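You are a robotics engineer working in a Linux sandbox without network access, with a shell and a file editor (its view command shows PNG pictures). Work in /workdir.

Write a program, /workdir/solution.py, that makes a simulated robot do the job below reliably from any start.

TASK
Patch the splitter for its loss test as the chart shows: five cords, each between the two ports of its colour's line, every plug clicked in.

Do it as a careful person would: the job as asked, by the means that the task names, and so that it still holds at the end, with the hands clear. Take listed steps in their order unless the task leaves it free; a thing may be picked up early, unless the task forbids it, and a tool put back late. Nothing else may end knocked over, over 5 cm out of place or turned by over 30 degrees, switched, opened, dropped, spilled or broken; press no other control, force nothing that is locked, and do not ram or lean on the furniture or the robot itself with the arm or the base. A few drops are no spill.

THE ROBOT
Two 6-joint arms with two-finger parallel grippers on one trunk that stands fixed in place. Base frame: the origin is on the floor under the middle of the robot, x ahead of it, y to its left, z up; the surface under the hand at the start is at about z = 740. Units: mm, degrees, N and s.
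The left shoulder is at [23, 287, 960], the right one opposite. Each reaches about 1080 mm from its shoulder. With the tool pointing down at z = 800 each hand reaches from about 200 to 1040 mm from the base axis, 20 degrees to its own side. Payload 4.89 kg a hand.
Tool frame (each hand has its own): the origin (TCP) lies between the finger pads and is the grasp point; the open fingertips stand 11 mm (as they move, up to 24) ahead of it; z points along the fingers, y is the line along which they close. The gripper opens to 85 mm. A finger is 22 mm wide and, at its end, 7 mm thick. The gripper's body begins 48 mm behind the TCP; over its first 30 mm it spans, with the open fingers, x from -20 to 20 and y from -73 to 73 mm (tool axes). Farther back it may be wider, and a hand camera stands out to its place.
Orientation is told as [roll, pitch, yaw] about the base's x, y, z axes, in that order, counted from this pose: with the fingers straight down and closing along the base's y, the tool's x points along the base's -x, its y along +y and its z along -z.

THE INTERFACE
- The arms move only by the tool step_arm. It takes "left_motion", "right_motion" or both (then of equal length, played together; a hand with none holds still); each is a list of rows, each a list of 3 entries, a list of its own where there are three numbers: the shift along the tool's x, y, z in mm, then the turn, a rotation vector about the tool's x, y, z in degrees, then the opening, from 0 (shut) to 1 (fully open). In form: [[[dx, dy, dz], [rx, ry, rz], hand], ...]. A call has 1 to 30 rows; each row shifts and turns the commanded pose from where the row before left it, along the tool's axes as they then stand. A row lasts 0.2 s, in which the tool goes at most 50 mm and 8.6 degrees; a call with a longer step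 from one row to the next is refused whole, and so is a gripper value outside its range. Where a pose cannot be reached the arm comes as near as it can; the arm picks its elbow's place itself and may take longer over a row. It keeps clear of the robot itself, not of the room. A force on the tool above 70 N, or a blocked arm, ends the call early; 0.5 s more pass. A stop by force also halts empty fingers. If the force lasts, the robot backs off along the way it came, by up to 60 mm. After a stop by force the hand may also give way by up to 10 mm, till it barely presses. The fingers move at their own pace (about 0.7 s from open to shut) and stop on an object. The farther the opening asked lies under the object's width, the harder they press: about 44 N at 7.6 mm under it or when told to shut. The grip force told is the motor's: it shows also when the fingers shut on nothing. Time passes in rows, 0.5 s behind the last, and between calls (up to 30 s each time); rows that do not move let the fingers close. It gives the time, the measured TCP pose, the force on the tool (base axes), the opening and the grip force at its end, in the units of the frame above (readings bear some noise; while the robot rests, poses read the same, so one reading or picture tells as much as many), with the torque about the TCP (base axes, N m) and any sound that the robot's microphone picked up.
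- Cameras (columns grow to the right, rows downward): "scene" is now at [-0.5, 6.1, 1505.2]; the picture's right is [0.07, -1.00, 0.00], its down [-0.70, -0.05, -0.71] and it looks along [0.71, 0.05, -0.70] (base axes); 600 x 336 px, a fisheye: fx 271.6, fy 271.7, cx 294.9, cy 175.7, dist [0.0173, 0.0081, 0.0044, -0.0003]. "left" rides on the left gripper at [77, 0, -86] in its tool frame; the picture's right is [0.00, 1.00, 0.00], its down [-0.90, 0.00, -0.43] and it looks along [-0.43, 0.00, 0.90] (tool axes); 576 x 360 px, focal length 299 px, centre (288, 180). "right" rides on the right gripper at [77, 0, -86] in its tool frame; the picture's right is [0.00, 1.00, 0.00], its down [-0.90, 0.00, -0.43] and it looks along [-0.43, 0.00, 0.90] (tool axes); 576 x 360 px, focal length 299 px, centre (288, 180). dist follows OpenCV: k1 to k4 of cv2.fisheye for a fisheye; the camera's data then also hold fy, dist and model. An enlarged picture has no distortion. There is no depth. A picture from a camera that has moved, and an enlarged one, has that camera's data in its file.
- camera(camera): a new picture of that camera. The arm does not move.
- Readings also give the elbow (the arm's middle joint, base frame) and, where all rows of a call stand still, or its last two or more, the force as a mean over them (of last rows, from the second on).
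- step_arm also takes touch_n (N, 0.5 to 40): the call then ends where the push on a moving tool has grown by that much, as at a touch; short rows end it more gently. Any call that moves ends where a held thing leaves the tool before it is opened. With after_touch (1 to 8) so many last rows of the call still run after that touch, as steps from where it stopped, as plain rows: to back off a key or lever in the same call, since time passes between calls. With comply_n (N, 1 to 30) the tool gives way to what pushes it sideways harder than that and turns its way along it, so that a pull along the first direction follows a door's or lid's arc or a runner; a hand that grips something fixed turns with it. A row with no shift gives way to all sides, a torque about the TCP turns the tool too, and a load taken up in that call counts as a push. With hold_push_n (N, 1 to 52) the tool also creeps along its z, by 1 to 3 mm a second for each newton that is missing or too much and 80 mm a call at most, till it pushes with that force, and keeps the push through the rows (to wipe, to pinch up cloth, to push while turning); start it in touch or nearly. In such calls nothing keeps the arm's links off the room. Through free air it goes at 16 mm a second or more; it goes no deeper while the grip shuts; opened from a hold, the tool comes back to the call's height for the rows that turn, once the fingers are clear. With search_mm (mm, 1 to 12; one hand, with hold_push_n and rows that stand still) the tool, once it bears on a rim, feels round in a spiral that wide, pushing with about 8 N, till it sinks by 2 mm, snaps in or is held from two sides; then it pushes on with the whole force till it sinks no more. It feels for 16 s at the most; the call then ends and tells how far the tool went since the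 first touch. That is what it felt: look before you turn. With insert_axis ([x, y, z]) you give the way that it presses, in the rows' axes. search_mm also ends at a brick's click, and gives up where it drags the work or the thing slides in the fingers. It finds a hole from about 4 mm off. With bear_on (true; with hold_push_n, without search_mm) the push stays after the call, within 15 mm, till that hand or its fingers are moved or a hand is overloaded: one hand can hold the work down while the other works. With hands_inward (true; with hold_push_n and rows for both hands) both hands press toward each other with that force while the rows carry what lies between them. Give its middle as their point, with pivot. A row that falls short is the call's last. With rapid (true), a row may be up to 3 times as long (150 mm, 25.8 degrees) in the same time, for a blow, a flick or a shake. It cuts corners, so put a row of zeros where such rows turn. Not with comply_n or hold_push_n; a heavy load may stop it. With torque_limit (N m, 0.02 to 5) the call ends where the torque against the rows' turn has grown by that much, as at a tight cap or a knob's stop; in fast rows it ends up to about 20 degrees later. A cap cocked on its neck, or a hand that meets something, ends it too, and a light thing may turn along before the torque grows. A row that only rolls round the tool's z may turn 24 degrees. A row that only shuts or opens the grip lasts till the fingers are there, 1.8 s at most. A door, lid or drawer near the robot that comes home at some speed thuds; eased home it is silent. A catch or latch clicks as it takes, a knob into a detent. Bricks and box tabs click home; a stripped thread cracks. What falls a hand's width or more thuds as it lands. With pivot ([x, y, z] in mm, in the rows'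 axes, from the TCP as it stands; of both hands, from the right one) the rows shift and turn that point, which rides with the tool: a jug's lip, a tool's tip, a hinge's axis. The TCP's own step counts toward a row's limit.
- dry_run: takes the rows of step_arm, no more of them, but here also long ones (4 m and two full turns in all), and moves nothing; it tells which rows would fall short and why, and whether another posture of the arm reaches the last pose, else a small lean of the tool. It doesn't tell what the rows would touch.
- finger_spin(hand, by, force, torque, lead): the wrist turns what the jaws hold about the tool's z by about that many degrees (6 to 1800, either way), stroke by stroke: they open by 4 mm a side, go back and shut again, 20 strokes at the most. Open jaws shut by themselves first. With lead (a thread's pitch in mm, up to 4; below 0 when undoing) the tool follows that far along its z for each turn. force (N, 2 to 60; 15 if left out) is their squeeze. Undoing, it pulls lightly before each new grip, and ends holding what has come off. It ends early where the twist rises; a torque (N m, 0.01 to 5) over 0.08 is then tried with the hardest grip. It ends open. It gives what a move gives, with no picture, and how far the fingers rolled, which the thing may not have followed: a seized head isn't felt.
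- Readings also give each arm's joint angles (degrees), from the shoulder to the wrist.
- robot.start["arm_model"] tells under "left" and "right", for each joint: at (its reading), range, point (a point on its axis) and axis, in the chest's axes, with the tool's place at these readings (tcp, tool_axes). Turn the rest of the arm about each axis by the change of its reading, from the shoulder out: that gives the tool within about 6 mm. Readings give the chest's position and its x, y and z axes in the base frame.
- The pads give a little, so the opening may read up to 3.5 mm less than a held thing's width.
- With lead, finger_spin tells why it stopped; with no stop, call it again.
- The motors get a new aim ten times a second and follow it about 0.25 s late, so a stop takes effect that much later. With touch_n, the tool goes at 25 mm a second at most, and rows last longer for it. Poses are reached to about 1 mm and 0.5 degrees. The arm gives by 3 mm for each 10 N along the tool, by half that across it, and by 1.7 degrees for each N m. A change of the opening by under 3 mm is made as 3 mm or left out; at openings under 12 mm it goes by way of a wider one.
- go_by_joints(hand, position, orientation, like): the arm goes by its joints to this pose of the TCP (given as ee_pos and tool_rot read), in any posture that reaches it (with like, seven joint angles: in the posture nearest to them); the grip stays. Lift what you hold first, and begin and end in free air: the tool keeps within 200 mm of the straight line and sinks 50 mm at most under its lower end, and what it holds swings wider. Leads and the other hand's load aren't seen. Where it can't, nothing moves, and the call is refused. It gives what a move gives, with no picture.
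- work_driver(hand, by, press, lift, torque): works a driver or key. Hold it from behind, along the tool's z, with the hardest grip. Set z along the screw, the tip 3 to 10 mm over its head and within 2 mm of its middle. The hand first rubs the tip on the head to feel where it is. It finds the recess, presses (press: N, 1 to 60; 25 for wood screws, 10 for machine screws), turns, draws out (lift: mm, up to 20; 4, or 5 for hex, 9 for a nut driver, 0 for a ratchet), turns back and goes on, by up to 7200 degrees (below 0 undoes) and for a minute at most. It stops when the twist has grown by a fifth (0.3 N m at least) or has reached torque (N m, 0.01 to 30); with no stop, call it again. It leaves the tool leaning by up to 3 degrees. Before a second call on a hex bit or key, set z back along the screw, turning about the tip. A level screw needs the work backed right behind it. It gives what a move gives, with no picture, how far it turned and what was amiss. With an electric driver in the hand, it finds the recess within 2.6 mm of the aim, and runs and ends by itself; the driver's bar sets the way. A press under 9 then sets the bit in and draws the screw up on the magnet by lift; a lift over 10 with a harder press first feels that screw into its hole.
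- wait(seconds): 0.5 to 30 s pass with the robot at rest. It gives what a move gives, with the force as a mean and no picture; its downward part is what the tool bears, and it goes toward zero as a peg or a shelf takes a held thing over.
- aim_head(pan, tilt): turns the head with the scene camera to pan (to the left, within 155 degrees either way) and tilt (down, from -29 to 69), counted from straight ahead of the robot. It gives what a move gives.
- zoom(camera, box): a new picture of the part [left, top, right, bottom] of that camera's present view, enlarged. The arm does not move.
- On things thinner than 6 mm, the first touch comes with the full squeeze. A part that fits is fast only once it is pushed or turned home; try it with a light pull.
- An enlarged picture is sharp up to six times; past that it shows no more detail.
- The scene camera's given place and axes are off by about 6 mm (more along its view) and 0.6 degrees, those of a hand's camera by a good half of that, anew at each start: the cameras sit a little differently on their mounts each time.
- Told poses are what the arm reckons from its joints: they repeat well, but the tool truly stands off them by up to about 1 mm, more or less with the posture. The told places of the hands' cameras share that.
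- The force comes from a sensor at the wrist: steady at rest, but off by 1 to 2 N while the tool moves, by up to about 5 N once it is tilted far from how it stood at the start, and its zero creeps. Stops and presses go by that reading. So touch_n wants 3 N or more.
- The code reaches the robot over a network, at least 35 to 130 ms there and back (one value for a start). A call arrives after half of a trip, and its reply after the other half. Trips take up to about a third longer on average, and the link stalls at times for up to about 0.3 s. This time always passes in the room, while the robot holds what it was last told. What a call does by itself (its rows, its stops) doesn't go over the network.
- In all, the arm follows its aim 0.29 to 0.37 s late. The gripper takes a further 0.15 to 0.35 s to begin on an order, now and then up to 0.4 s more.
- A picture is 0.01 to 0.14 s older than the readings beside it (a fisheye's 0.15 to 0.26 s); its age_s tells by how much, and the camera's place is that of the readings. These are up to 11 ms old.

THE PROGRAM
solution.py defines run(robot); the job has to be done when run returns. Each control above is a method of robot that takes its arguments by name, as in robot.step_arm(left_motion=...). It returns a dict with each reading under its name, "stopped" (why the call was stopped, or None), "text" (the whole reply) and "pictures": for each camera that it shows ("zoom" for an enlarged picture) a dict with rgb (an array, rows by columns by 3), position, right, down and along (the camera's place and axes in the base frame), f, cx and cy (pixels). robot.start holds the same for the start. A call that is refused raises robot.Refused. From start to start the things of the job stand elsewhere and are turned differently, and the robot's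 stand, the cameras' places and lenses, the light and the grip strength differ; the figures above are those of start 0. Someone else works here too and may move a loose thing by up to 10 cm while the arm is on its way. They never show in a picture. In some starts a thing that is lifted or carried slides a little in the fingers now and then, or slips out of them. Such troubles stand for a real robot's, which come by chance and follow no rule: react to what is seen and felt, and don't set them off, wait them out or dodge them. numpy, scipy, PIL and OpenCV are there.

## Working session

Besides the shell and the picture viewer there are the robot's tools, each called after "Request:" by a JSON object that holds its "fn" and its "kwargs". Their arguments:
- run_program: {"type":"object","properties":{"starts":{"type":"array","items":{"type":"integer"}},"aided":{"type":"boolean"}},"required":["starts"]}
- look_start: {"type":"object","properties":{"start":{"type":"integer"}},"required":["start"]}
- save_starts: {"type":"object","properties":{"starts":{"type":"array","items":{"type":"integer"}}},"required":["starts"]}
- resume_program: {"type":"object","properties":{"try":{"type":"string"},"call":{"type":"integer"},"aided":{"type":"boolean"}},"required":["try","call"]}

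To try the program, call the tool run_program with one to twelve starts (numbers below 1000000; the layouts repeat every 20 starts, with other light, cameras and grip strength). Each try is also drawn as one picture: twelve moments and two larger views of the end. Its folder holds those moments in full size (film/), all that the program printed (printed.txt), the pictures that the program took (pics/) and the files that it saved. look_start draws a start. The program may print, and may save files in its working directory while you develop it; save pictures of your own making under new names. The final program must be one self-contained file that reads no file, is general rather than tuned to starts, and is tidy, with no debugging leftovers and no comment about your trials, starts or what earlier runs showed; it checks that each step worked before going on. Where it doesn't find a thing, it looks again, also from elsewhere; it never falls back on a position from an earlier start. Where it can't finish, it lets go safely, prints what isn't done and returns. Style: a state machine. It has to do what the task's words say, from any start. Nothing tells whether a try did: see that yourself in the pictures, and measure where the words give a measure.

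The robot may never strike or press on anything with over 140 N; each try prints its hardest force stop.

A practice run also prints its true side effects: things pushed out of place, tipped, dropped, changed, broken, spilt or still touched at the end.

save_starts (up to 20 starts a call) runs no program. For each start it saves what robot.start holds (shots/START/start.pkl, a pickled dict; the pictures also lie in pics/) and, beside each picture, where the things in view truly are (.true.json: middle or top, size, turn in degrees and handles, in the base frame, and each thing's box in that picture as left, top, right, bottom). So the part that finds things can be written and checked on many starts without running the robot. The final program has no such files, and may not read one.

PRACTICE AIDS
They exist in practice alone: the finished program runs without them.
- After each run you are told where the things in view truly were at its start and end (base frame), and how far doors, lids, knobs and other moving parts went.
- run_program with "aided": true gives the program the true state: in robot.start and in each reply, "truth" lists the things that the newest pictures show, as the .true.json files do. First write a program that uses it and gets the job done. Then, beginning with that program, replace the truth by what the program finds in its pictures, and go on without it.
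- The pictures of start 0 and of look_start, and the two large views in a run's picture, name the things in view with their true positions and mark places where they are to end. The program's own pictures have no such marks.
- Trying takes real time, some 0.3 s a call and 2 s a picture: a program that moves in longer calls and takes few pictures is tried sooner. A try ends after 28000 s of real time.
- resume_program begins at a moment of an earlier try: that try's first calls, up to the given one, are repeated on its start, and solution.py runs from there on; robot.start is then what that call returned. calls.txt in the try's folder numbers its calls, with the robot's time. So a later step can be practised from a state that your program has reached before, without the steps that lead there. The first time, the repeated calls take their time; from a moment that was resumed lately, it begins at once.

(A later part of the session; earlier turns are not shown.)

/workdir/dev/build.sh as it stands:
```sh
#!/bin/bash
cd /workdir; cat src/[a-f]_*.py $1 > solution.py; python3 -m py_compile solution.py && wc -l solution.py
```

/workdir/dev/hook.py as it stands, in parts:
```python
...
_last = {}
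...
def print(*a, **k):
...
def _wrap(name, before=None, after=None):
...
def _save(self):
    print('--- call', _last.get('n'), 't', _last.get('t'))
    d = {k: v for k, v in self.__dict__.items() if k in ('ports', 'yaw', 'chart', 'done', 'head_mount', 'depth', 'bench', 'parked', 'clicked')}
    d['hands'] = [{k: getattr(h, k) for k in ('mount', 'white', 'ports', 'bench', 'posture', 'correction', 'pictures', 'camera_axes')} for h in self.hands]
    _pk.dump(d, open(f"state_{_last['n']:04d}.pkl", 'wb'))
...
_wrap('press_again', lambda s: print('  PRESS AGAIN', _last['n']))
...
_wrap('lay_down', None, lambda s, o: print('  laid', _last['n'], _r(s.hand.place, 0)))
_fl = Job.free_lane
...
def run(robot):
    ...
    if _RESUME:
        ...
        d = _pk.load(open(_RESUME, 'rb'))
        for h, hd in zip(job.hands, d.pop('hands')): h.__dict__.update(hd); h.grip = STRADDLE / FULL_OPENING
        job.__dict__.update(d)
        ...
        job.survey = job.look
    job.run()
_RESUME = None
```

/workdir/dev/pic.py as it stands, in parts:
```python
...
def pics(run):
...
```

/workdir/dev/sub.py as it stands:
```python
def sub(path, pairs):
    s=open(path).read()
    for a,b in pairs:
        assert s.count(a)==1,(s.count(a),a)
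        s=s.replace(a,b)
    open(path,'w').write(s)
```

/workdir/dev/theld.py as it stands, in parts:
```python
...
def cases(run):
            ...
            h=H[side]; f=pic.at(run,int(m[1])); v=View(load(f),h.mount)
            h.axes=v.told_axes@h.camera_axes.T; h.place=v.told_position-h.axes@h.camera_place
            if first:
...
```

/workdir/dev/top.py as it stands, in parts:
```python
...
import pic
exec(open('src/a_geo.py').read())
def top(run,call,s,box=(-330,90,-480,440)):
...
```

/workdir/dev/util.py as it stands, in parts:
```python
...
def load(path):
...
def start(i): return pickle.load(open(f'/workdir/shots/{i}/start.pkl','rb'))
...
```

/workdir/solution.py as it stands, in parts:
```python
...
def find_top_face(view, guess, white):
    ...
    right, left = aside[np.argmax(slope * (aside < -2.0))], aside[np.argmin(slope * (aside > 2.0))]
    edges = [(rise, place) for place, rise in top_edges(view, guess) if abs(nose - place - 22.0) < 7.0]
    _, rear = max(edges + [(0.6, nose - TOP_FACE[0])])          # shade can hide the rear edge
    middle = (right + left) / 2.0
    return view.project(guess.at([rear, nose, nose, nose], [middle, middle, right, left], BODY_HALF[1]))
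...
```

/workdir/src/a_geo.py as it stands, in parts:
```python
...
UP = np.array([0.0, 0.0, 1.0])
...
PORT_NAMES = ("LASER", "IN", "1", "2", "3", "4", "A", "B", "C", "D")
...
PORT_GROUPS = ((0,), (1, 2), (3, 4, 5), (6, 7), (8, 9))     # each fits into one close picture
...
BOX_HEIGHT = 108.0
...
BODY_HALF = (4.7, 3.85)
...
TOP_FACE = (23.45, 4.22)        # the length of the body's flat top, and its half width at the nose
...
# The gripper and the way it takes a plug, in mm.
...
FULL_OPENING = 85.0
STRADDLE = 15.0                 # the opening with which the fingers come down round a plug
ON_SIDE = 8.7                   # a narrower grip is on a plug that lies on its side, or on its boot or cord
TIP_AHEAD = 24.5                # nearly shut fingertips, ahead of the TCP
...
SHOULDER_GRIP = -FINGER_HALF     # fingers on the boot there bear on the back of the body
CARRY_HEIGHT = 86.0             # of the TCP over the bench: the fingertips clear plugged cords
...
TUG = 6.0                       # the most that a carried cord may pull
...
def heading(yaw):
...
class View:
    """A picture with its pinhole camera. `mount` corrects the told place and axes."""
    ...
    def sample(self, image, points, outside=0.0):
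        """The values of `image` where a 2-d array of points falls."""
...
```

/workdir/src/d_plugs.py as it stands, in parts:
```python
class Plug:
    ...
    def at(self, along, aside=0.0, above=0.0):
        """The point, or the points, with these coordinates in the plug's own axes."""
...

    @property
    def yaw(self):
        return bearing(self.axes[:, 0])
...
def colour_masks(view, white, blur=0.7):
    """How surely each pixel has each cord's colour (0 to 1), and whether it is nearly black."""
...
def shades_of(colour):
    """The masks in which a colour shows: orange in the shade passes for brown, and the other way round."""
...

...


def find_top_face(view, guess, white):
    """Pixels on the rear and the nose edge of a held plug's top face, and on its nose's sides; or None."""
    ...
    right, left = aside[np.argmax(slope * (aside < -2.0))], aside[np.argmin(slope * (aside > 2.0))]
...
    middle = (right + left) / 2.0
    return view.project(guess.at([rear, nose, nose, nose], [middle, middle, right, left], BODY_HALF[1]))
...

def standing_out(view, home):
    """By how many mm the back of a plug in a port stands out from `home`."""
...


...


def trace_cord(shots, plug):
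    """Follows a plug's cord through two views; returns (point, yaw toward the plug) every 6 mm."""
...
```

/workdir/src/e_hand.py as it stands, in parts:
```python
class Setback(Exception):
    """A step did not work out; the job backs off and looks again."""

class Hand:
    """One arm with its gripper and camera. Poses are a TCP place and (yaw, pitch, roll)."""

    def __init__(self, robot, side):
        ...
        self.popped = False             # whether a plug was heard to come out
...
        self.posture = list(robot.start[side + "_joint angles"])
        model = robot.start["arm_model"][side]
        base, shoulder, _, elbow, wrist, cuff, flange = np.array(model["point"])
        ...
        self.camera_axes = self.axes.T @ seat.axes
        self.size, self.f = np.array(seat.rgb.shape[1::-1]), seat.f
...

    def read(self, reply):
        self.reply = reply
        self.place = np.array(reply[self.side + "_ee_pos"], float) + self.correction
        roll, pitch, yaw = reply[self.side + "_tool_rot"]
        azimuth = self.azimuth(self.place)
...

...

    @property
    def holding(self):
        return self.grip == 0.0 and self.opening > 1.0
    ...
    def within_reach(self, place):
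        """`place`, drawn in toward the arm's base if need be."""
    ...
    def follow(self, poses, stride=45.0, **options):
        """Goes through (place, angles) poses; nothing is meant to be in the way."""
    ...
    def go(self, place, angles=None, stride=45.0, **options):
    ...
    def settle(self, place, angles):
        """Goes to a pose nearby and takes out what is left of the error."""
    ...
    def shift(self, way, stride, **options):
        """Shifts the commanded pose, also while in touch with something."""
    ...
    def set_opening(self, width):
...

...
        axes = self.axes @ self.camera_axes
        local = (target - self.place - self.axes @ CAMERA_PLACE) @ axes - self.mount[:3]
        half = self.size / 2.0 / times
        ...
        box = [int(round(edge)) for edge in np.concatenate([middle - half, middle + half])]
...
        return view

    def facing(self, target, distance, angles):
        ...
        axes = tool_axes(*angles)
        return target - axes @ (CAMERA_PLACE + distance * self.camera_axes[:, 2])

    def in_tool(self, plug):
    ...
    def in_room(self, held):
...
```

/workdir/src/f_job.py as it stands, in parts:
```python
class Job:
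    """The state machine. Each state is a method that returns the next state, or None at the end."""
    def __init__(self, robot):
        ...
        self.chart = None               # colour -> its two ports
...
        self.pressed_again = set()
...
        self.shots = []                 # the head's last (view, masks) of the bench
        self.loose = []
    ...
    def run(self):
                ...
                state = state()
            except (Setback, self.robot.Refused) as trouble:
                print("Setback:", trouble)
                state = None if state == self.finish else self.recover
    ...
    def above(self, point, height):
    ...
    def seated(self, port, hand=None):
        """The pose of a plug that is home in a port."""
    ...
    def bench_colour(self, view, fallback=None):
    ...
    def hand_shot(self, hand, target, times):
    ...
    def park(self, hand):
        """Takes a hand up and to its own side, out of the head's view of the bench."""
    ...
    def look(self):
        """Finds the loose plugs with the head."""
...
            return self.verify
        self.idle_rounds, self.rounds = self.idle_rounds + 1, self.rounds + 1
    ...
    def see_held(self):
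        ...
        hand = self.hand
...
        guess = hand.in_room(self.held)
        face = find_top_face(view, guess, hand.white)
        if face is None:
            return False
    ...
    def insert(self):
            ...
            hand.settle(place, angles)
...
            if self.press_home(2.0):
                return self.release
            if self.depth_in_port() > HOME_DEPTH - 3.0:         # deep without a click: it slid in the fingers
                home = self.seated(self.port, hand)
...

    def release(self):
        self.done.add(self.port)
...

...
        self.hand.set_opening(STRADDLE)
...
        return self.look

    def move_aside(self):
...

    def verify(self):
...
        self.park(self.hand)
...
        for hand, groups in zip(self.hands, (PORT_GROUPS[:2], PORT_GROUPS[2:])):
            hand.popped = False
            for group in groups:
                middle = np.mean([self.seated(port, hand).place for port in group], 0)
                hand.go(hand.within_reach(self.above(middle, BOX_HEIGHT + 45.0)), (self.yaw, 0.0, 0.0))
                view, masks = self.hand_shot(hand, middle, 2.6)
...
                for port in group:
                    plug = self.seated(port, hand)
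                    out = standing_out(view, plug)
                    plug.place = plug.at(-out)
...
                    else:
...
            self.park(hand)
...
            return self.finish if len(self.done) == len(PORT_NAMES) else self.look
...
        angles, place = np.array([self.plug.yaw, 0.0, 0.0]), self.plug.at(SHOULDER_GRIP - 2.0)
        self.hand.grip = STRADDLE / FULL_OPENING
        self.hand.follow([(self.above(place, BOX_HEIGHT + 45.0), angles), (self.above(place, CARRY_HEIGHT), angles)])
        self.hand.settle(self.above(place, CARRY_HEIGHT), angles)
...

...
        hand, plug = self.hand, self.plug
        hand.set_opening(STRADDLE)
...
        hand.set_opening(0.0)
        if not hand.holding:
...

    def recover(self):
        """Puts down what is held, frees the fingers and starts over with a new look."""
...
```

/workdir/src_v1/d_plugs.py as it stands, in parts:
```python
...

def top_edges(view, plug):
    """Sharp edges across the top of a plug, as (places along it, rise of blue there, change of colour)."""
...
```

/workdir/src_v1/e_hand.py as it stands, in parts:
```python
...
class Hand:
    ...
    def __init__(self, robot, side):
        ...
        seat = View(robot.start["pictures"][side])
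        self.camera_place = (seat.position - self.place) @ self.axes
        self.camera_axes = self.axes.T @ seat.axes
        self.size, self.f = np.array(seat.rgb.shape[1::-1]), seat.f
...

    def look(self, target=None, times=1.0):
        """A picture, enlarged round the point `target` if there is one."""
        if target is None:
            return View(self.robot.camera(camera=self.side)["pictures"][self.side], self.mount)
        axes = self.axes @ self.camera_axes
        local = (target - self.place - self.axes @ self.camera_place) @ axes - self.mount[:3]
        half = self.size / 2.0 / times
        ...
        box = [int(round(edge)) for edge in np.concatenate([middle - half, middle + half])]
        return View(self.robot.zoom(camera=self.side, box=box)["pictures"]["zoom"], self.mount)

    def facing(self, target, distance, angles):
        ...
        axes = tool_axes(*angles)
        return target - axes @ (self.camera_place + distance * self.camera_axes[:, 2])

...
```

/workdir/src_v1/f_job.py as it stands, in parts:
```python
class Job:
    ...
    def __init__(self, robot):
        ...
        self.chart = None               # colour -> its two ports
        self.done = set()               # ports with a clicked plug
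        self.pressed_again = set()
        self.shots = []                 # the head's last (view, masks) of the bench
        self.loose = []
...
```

```bash
cd /workdir && python3 - <<'EOF'
import sys; sys.path.insert(0,'dev')
from sub import sub
sub('src/a_geo.py',[('''FULL_OPENING = 85.0
''','''CAMERA_PLACE = np.array([76.9, 0.0, -86.0])     # in the tool's frame
FULL_OPENING = 85.0
''')])
sub('src/e_hand.py',[('''        self.posture = list(robot.start[side + "_joint angles"])
''','''        self.correction = np.zeros(3)   # from the told TCP to the one that goes with the camera's told place
        self.pictures = 0
        self.posture = list(robot.start[side + "_joint angles"])
'''),
('''        self.camera_place = (seat.position - self.place) @ self.axes
''',''),
('''        self.size, self.f = np.array(seat.rgb.shape[1::-1]), seat.f
''','''        self.size, self.f = np.array(seat.rgb.shape[1::-1]), seat.f
        self.take_pose(seat)
'''),
('''_ee_pos"], float)
''','''_ee_pos"], float) + self.correction
'''),
('''    @property
    def holding(self):''','''    def take_pose(self, view):
        """Takes the hand's pose from a picture's, so that what the picture shows fits it exactly."""
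        self.axes = view.told_axes @ self.camera_axes.T
        place = view.told_position - self.axes @ CAMERA_PLACE
        self.pictures += 1
        self.correction += (place - self.place) / self.pictures
        self.place = place

    @property
    def holding(self):'''),
('''    def look(self, target=None, times=1.0):
        """A picture, enlarged round the point `target` if there is one."""
        if target is None:
            return View(self.robot.camera(camera=self.side)["pictures"][self.side], self.mount)
''','''    def look(self, target, times):
        """A picture, enlarged round the point `target`."""
'''),
("self.axes @ self.camera_place) @ axes","self.axes @ CAMERA_PLACE) @ axes"),
('''        return View(self.robot.zoom(camera=self.side, box=box)["pictures"]["zoom"], self.mount)
''','''        view = View(self.robot.zoom(camera=self.side, box=box)["pictures"]["zoom"], self.mount)
        self.take_pose(view)
        return view
'''),
("axes @ (self.camera_place + distance","axes @ (CAMERA_PLACE + distance")])

s=open('src/d_plugs.py').read()
a=s.index('def top_edges'); b=s.index('def find_top_face')
s=s[:a]+'''def rear_edge(view, plug, first, last):
    """Where in a stretch along a plug the blue of its top face sets in most sharply, and how sharply."""
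    along = np.arange(first - 4.0, last + 4.0, 0.04)
    strip = view.sample(view.rgb[..., 2], plug.at(along[:, None], np.linspace(-2.8, 2.8, 41), BODY_HALF[1]))
    rise = 15.0 * ndimage.gaussian_filter1d(np.sqrt(strip.mean(1)), 6.0, order=1)
    rise -= ndimage.median_filter(rise, 101)        # takes out the soft edges of shadows
    best = np.argmax(rise * (along > first) * (along < last))
    return along[best], rise[best]


'''+s[b:]
a=s.index('def standing_out'); b=s.index('def trace_cord')
s=s[:a]+'''def standing_out(view, home):
    """By how many mm the back of a plug in a port stands out from `home`."""
    return -rear_edge(view, home, -14.0, 3.0)[0]


def shows_plug(view, masks, plug):
    """Whether a blue body and a boot of the plug's colour are seen where they should be."""
    across = np.array([-1.5, 0.0, 1.5])
    body = plug.at(np.arange(2.0, 12.0)[:, None], across, BODY_HALF[1])
    boot = plug.at(np.arange(-20.0, -2.0)[:, None], across, 1.5)
    return (view.sample(masks["blue"], body).mean() > 0.5
            and view.sample(sum(masks[colour] for colour in shades_of(plug.colour)), boot).mean() > 0.35)


'''+s[b:]
open('src/d_plugs.py','w').write(s)
sub('src/d_plugs.py',[('''    edges = [(rise, place) for place, rise in top_edges(view, guess) if abs(nose - place - 22.0) < 7.0]
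    _, rear = max(edges + [(0.6, nose - TOP_FACE[0])])          # shade can hide the rear edge
''','''    rear, sharpness = rear_edge(view, guess, nose - 29.0, nose - 15.0)
    if sharpness < 0.6:                 # shade hides it
        rear = nose - TOP_FACE[0]
''')])

sub('src/f_job.py',[('''        self.done = set()               # ports with a clicked plug
        self.pressed_again = set()
''','''        self.done = set()               # ports with a plug that is home
        self.clicked = set()            # those in which it was heard to click
        self.pressed_again = set()
        self.in_doubt = False           # whether a plug may have been left half in a port
'''),
('''        if len(self.done) == len(PORT_NAMES) or any(hand.popped for hand in self.hands):
''','''        if len(self.done) == len(PORT_NAMES) or self.in_doubt or any(hand.popped for hand in self.hands):
'''),
('''        guess = hand.in_room(self.held)
        view = hand.look(guess.at(8.0), 3.0)
''','''        view = hand.look(hand.in_room(self.held).at(8.0), 3.0)
        guess = hand.in_room(self.held)
'''),
('''            if self.press_home(2.0):
                return self.release
''','''            self.in_doubt = True
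            if self.press_home(2.0):
                return self.release
'''),
('''        self.done.add(self.port)
        self.tried, self.phantoms, self.idle_rounds = [], [], 0
        print(f"The {self.held.colour} plug is in {PORT_NAMES[self.port]}.")
        hand.set_opening(STRADDLE)
        hand.shift(20.0 * UP - 5.0 * heading(self.yaw), 10.0)
        return self.look
''','''        self.done.add(self.port)
        self.clicked.add(self.port)
        self.tried, self.phantoms, self.idle_rounds, self.in_doubt = [], [], 0, False
        print(f"The {self.held.colour} plug has clicked into {PORT_NAMES[self.port]}.")
        return self.leave_port

    def leave_port(self):
        self.hand.set_opening(STRADDLE)
        self.hand.shift(20.0 * UP - 5.0 * heading(self.yaw), 10.0)
        return self.look
'''),
('''    def release(self):
        hand = self.hand
''','''    def release(self):
''')])
s=open('src/f_job.py').read()
a=s.index('    def verify(self)'); b=s.index('    def recover(self)')
s=s[:a]+'''    def verify(self):
        """Looks at every port. A plug that stands out is pressed again or, if that was in vain, drawn out."""
        standing = []
        self.park(self.hand)
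        if any(hand.popped for hand in self.hands):
            self.clicked.clear()
        for hand, groups in zip(self.hands, (PORT_GROUPS[:2], PORT_GROUPS[2:])):
            hand.popped = False
            for group in groups:
                middle = np.mean([self.seated(port, hand).place for port in group], 0)
                hand.go(hand.within_reach(self.above(middle, BOX_HEIGHT + 45.0)), (self.yaw, 0.0, 0.0))
                view, masks = self.hand_shot(hand, middle, 2.6)
                self.done.difference_update(group)
                for port in group:
                    plug = self.seated(port, hand)
                    out = standing_out(view, plug)
                    plug.place = plug.at(-out)
                    if not shows_plug(view, masks, plug):
                        self.pressed_again.discard(port)
                    elif out < 2.0 or port in self.clicked & self.pressed_again:
                        self.done.add(port)
                    else:
                        standing.append((port, hand, plug))
            self.park(hand)
        self.in_doubt = bool(standing)
        if not standing:
            return self.finish if len(self.done) == len(PORT_NAMES) else self.look
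        self.port, self.hand, self.plug = standing[0]
        angles, place = np.array([self.plug.yaw, 0.0, 0.0]), self.plug.at(SHOULDER_GRIP - 2.0)
        self.hand.grip = STRADDLE / FULL_OPENING
        self.hand.follow([(self.above(place, BOX_HEIGHT + 45.0), angles), (self.above(place, CARRY_HEIGHT), angles)])
        self.hand.settle(self.above(place, CARRY_HEIGHT), angles)
        return self.draw_out if self.port in self.pressed_again else self.press_again

    def take_in_port(self, along):
        """Shuts the fingers on a plug that stands in its port, at this place along it."""
        hand, plug = self.hand, self.plug
        hand.set_opening(STRADDLE)
        hand.go(plug.at(along, 0.0, TIP_AHEAD - 5.0), (plug.yaw, 0.0, 0.0), 3.0, touch_n=2.0 * TUG)
        hand.set_opening(0.0)
        if not hand.holding:
            raise Setback(f"the {plug.colour} plug has fallen out of port {PORT_NAMES[self.port]}")
        self.held = hand.in_tool(plug)

    def press_again(self):
        """Takes the boot of a plug that stands out of its port, and pushes on the back of its body."""
        self.pressed_again.add(self.port)
        self.take_in_port(SHOULDER_GRIP - 2.0)
        self.held.place = self.held.at(-2.0)        # the fingers slide up to the body first
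        return self.release if self.press_home(-2.0) else self.leave_port

    def draw_out(self):
        """Takes a plug that is stuck in its port out again, to be laid down and taken anew."""
        self.take_in_port(-2.0)
        self.draw_back()
        raise Setback(f"the {self.plug.colour} plug was stuck in port {PORT_NAMES[self.port]}")

'''+s[b:]
open('src/f_job.py','w').write(s)
s=open('dev/hook.py').read()
s=s.replace("'posture', 'camera_place', 'camera_axes')","'posture', 'correction', 'pictures', 'camera_axes')").replace("'depth', 'bench', 'parked')","'depth', 'bench', 'parked', 'clicked')")
s=s.replace("_wrap('lay_down'","_wrap('draw_out', lambda s: print('  DRAW OUT', _last['n']))\n_wrap('lay_down'")
open('dev/hook.py','w').write(s)
s=open('dev/held_cases.py').read().replace('h.camera_place','CAMERA_PLACE'); open('dev/held_cases.py','w').write(s)
EOF
grep -n "camera_place\|top_edges\|shows_boot\|\.look()" src/*.py
cat > dev/tver.py <<'EOF'
import sys,glob,re,pickle,os; sys.path.insert(0,'dev')
from util import *
import pic
exec(''.join(open(f).read() for f in sorted(glob.glob('src/[a-f]_*.py'))))
def job_of(run):
    class R: start=pickle.load(open(run+'/start.pkl','rb'))
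    j=Job(R); d=pickle.load(open(sorted(glob.glob(run+'/state_*.pkl'))[-1],'rb'))
    for h,hd in zip(j.hands,d.pop('hands')): h.__dict__.update(hd)
    j.__dict__.update(d); return j
if __name__=='__main__':
    O=[]
    for run in sys.argv[1:]:
        j=job_of(run)
        for n,f in pic.pics(run).items():
            c=json.load(open(f[:-4]+'.json'))
            if abs(c['f']/j.hands[0].f-2.6)>0.08 or not 965<c['position'][2]<995 or abs(c['right'][1]-1)>0.01: continue
            gi=int(np.argmin([abs(j.ports[list(g)].mean(0)[1]-c['position'][1]) for g in PORT_GROUPS])); h=j.hands[gi>=2]
            v=View(load(f),h.mount); masks=colour_masks(v,j.bench_colour(v,h.white))
            for port in PORT_GROUPS[gi]:
                p=j.seated(port,h); e,s=rear_edge(v,p,-14.0,3.0); p.place=p.at(e); ok=shows_plug(v,masks,p)
                ac=np.array([-1.5,0,1.5]); b=v.sample(masks['blue'],p.at(np.arange(2.,12)[:,None],ac,3.85)).mean(); bo=v.sample(sum(masks[c] for c in shades_of(p.colour)),p.at(np.arange(-20.,-2)[:,None],ac,1.5)).mean()
                O.append((-e,s,b,bo))
                if not ok or abs(e)>1.3: print(run[5:],n,PORT_NAMES[port],p.colour,round(-e,1),round(s,2),ok,round(b,2),round(bo,2))
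    O=np.array(O); print(len(O),np.percentile(O,[0,2,50,98,100],axis=0).round(2))
EOF
python3 dev/tver.py runs/022_* runs/023_* runs/016_start4[3569] runs/019_start68
```

```text
022_start58 518 LASER yellow 1.8 2.07 True 1.0 1.0
023_start64 522 LASER yellow -0.9 0.11 False 0.81 0.25
023_start65 531 LASER yellow 7.0 0.18 False 0.0 0.0
023_start65 538 B orange 2.1 2.12 True 1.0 1.0
023_start65 612 B orange 1.9 2.7 True 1.0 1.0
293 [[-0.92  0.11  0.    0.  ]
 [-0.77  1.47  1.    0.91]
 [-0.2   2.58  1.    1.  ]
 [ 0.9   4.56  1.    1.  ]
 [ 6.96  5.25  1.    1.  ]]
```

```bash
cd /workdir && grep -B5 "orange plug is in B" runs/023_start65/log.txt | cut -c1-200; grep -B4 "yellow plug is in LASER" runs/022_start58/log.txt | cut -c1-200;  grep -B4 "brown plug is in 4" runs/023_start73/log.txt | cut -c1-200; grep -h " out " runs/023_start73/log.txt runs/022_start58/log.txt | cut -c1-200; python3 - <<'EOF'
import sys; sys.path.insert(0,'dev')
import pic,cv2,numpy as np
ims=[]
for r,n in (('023_start65',538),('022_start58',518)):
    im=cv2.imread(pic.at('runs/'+r,n)); ims.append(cv2.resize(im[60:300,130:450],None,fx=2.5,fy=2.5,interpolation=cv2.INTER_CUBIC))
cv2.imwrite('v/a.png',np.hstack(ims))
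EOF
```

```text
  held 276 True [-0.1, -0.2, 21.9] p 1.6 T [0.6, 0.3, 21.1] t90
  grasp 276 tips 0.9 op 9.2 lay_out
  lane 276 r 175 -> 415
  held 283 True [-0.2, 0.4, 21.6] p 1.4 T [1.0, 0.3, 21.9] t92
  press 298 True 1.4/-2 1.3/4 1.8/8 2.8/11 3.7/16 4.6/20 5.0/23 5.6/25 7.0/28 7.8/29 10.7/27 12.5/37* 13.8/-7 off [-0.1, -1.5] F [7.0, 3.0, -5.0]
The orange plug is in B.
  held 496 True [-0.2, -1.5, 21.5] p 0.7 T [1.7, 0.1, 21.3] t90
  grasp 496 tips 0.9 op 9.2 carry
  held 499 True [-1.9, 0.0, 21.8] p 1.0 T [1.9, -0.2, 21.6] t90
  press 511 True 3.3/1 3.4/4 4.5/9 6.5/9 8.5/10* 8.6/16 8.6/1 off [-0.0, -0.8] F [-0.0, 0.0, -0.0]
The yellow plug is in LASER.
  held 160 True [0.8, 0.2, 21.1] p -0.8 T [1.4, 1.1, 21.9] t90
  grasp 160 tips 0.9 op 9.5 carry
  held 163 True [0.8, -0.8, 20.9] p -0.6 T [2.0, -0.6, 22.1] t90
  press 175 True 0.9/-0 0.9/6 1.3/8 2.6/13 3.1/16 3.9/21 6.0/20 7.6/22* 8.0/26 8.0/6 off [0.0, -0.5] F [-6.0, -1.0, -0.0]
The brown plug is in 4.
 out yel 0.4; out yel -0.4; out blu -0.2; out ora -0.7; out gre -0.7; out bro 0.2; out blu -0.7; out ora -0.2; out gre -0.6; out bro -0.4;Done: all five cords are patched.
 out yel 1.3; out yel 0.3; out blu 0.1; out ora -0.8; out gre -0.7; out bro -0.7; out blu -0.6; out ora -0.1; out gre 0.0; out bro -0.3;Done: all five cords are patched.
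```

View /workdir/v/a.png

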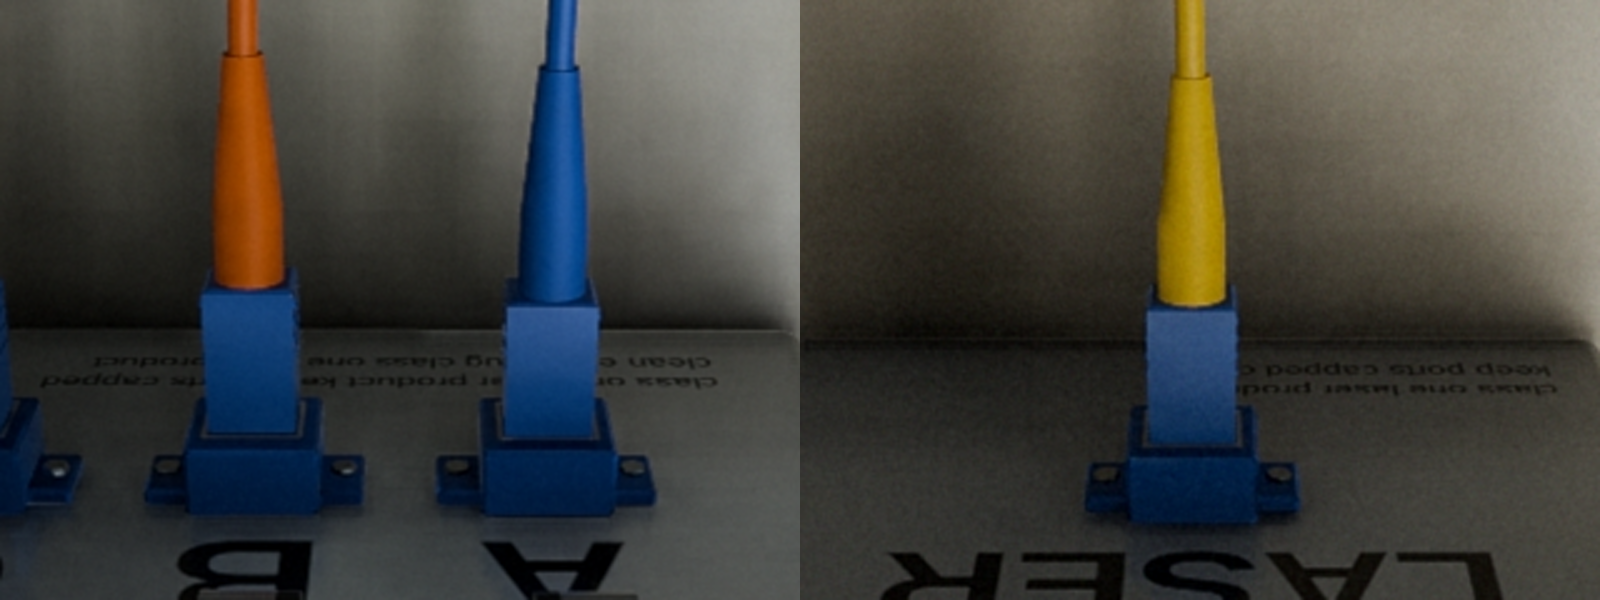

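```bash
cd /workdir && python3 - <<'EOF'
import sys; sys.path.insert(0,'dev')
from sub import sub
sub('src/f_job.py',[("elif out < 2.0 or port","elif out < 1.4 or port")])
sub('dev/hook.py',[("for h, hd in zip(job.hands, d.pop('hands')): h.__dict__.update(hd); h.grip = STRADDLE / FULL_OPENING","for h, hd in zip(job.hands, d.pop('hands')): h.correction = np.zeros(3); h.pictures = 0; h.__dict__.update(hd); h.grip = STRADDLE / FULL_OPENING; h.read(spy.start)"),
("    job.run()\n","    _PREP(job)\n    job.run()\n"),("_RESUME = None\n","_RESUME = None\n_PREP = lambda job: None\n")])
EOF
ls runs/023_start65/state_* | tail -4
cat > dev/exp3.py <<'EOF'
_RESUME='/workdir/runs/023_start65/state_0485.pkl'; _BASE=485
def _PREP(job):
    job.hand = job.hands[0]; job.clicked = set(job.done)
    orig = job.finish; n = [0]
    def finish():
        n[0] += 1
        if n[0] > 1: return orig()
        print('TEST draw out'); job.done.discard(4); job.clicked.discard(4); job.pressed_again.add(4)
        so = globals()['standing_out']; cnt = [0]
        def fake(v, home):
            if home.colour == 'green' and not cnt[0]: cnt[0] = 1; return 1.5
            return so(v, home)
        globals()['standing_out'] = fake
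        return job.verify
    job.finish = finish
EOF
grep -- "--- call" runs/023_start65/log.txt | tail -6
```

```text
runs/023_start65/state_0485.pkl
runs/023_start65/state_0526.pkl
runs/023_start65/state_0565.pkl
runs/023_start65/state_0600.pkl
--- call 410 t 922.1
--- call 450 t 1029.1
--- call 485 t 1087.8
--- call 526 t 1162.5
--- call 565 t 1225.9
--- call 600 t 1285.8
```

```bash
cd /workdir && cat dev/hook.py dev/exp3.py > /tmp/h.py && dev/build.sh /tmp/h.py
```

```text
1740 solution.py
```

Request:
{"fn": "resume_program", "kwargs": {"try": "023_start65", "call": 485, "aided": true}}

```text
start 65: the program crashed; ended at 1202 s after 69 calls; force stops 0; side effects: st green cord a is still touched; picture: runs/027_start65/film.png
truly, at the start (base frame, mm): yellow test cord middle [461.0, 124.0, 742.0]; yellow cord plug middle [577.0, 95.0, 744.0], turned -117.0 degrees; yellow cord plug middle [554.0, 48.0, 744.0], turned -117.0 degrees; blue test cord middle [478.0, -78.0, 742.0]; blue cord plug middle [596.0, -91.0, 744.0], turned -109.0 degrees; blue cord plug middle [579.0, -141.0, 744.0], turned -109.0 degrees; orange test cord middle [529.0, 286.0, 742.0]; orange cord plug middle [642.0, 259.0, 744.0], turned -116.0 degrees; orange cord plug middle [619.0, 212.0, 744.0], turned -116.0 degrees; green test cord middle [525.0, -237.0, 742.0]; green cord plug middle [633.0, -194.0, 744.0], turned -81.0 degrees; green cord plug middle [641.0, -245.0, 744.0], turned -81.0 degrees; brown test cord middle [545.0, 0.0, 742.0]; brown cord plug middle [653.0, 49.0, 744.0], turned -82.0 degrees; brown cord plug middle [660.0, -2.0, 744.0], turned -82.0 degrees
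truly, at the end (base frame, mm): yellow test cord middle [575.0, 132.0, 760.0]; yellow cord plug middle [682.0, 200.0, 788.0], turned -90.0 degrees; yellow cord plug middle [682.0, 72.0, 788.0], turned -90.0 degrees; blue test cord middle [582.0, -83.0, 763.0]; blue cord plug middle [682.0, 24.0, 788.0], turned -90.0 degrees; blue cord plug middle [682.0, -182.0, 788.0], turned -90.0 degrees; orange test cord middle [585.0, -112.0, 762.0]; orange cord plug middle [682.0, -8.0, 788.0], turned -90.0 degrees; orange cord plug middle [682.0, -214.0, 788.0], turned -90.0 degrees; green test cord middle [580.0, -141.0, 760.0]; green cord plug middle [666.0, -41.0, 788.0], turned -89.0 degrees; green cord plug middle [682.0, -246.0, 788.0], turned -90.0 degrees; brown test cord middle [586.0, -177.0, 759.0]; brown cord plug middle [682.0, -72.0, 788.0], turned -90.0 degrees; brown cord plug middle [682.0, -278.0, 788.0], turned -90.0 degrees; patching chart middle [954.0, -114.0, 873.0], turned -92.0 degrees
Traceback (most recent call last):
  File "solution.py", line 1723, in run
    job.run()
    ~~~~~~~^^
  File "solution.py", line 890, in run
    state = state()
  File "solution.py", line 1517, in move_aside
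    spot = self.free_spot(hands, self.spot(self.depth - 75.0, self.aside(tail) + 250.0), tail)
  File "solution.py", line 965, in free_spot
    cost = 6000.0 * self.covered(spots[:, None] + room, COLOURS).mean(1)
                    ~~~~~~~~~~~~^^^^^^^^^^^^^^^^^^^^^^^^^^^^^^^^
  File "solution.py", line 955, in covered
    return np.nan_to_num(np.fmax.reduce([view.sample(sum(masks[colour] for colour in colours), points, np.nan)
                         ~~~~~~~~~~~~~~^^^^^^^^^^^^^^^^^^^^^^^^^^^^^^^^^^^^^^^^^^^^^^^^^^^^^^^^^^^^^^^^^^^^^^^
ValueError: zero-size array to reduction operation fmax which has no identity
```

```bash
cd /workdir && cut -c1-230 runs/027_start65/log.txt
```

```text
--- call 485 t None
 out yel 0.3; out yel -0.4; out blu -0.5; out ora -0.3; out gre -0.3; out bro -0.2; out blu -0.4; out ora 2.0; out gre -0.4; out bro 0.4;  PRESS AGAIN 503
  press 518 False 4.7/-0 4.7/7 4.8/12 5.0/17 5.1/20 6.2/23 7.6/24 7.9/29 8.4/34 8.7/41 8.9/48 9.1/5 off [0.5, -1.0] F [-5.0, 3.0, -0.0]
--- call 520 t 1143.4
 out yel -0.3; out yel -0.6; out blu -0.7; out ora -0.5; out gre -0.5; out bro -0.3; out blu -0.4; out ora 0.7; out gre -0.1; out bro 0.2;TEST draw out
 out yel -0.8; out yel -0.6; out blu -0.6; out ora -0.5; out bro -0.5; out blu -0.3; out ora 0.8; out gre -0.3; out bro 0.0;  DRAW OUT 549
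   ! 553 heard: pop
Setback: the green plug was stuck in port 3
```

```bash
cd /workdir && python3 - <<'EOF'
import sys; sys.path.insert(0,'dev')
from sub import sub
sub('src/f_job.py',[('''            except (Setback, self.robot.Refused) as trouble:
''','''            except (Setback, self.robot.Refused, *BAD_FIT) as trouble:
''')])
sub('src/e_hand.py',[('''class Hand:
''','''BAD_FIT = (ValueError, ArithmeticError, cv2.error)      # what a fit to a senseless picture may raise


class Hand:
''')])
EOF
python3 -c "import numpy as np; print(issubclass(np.linalg.LinAlgError, ValueError))"; dev/build.sh dev/hook.py
```

```text
True
1728 solution.py
```

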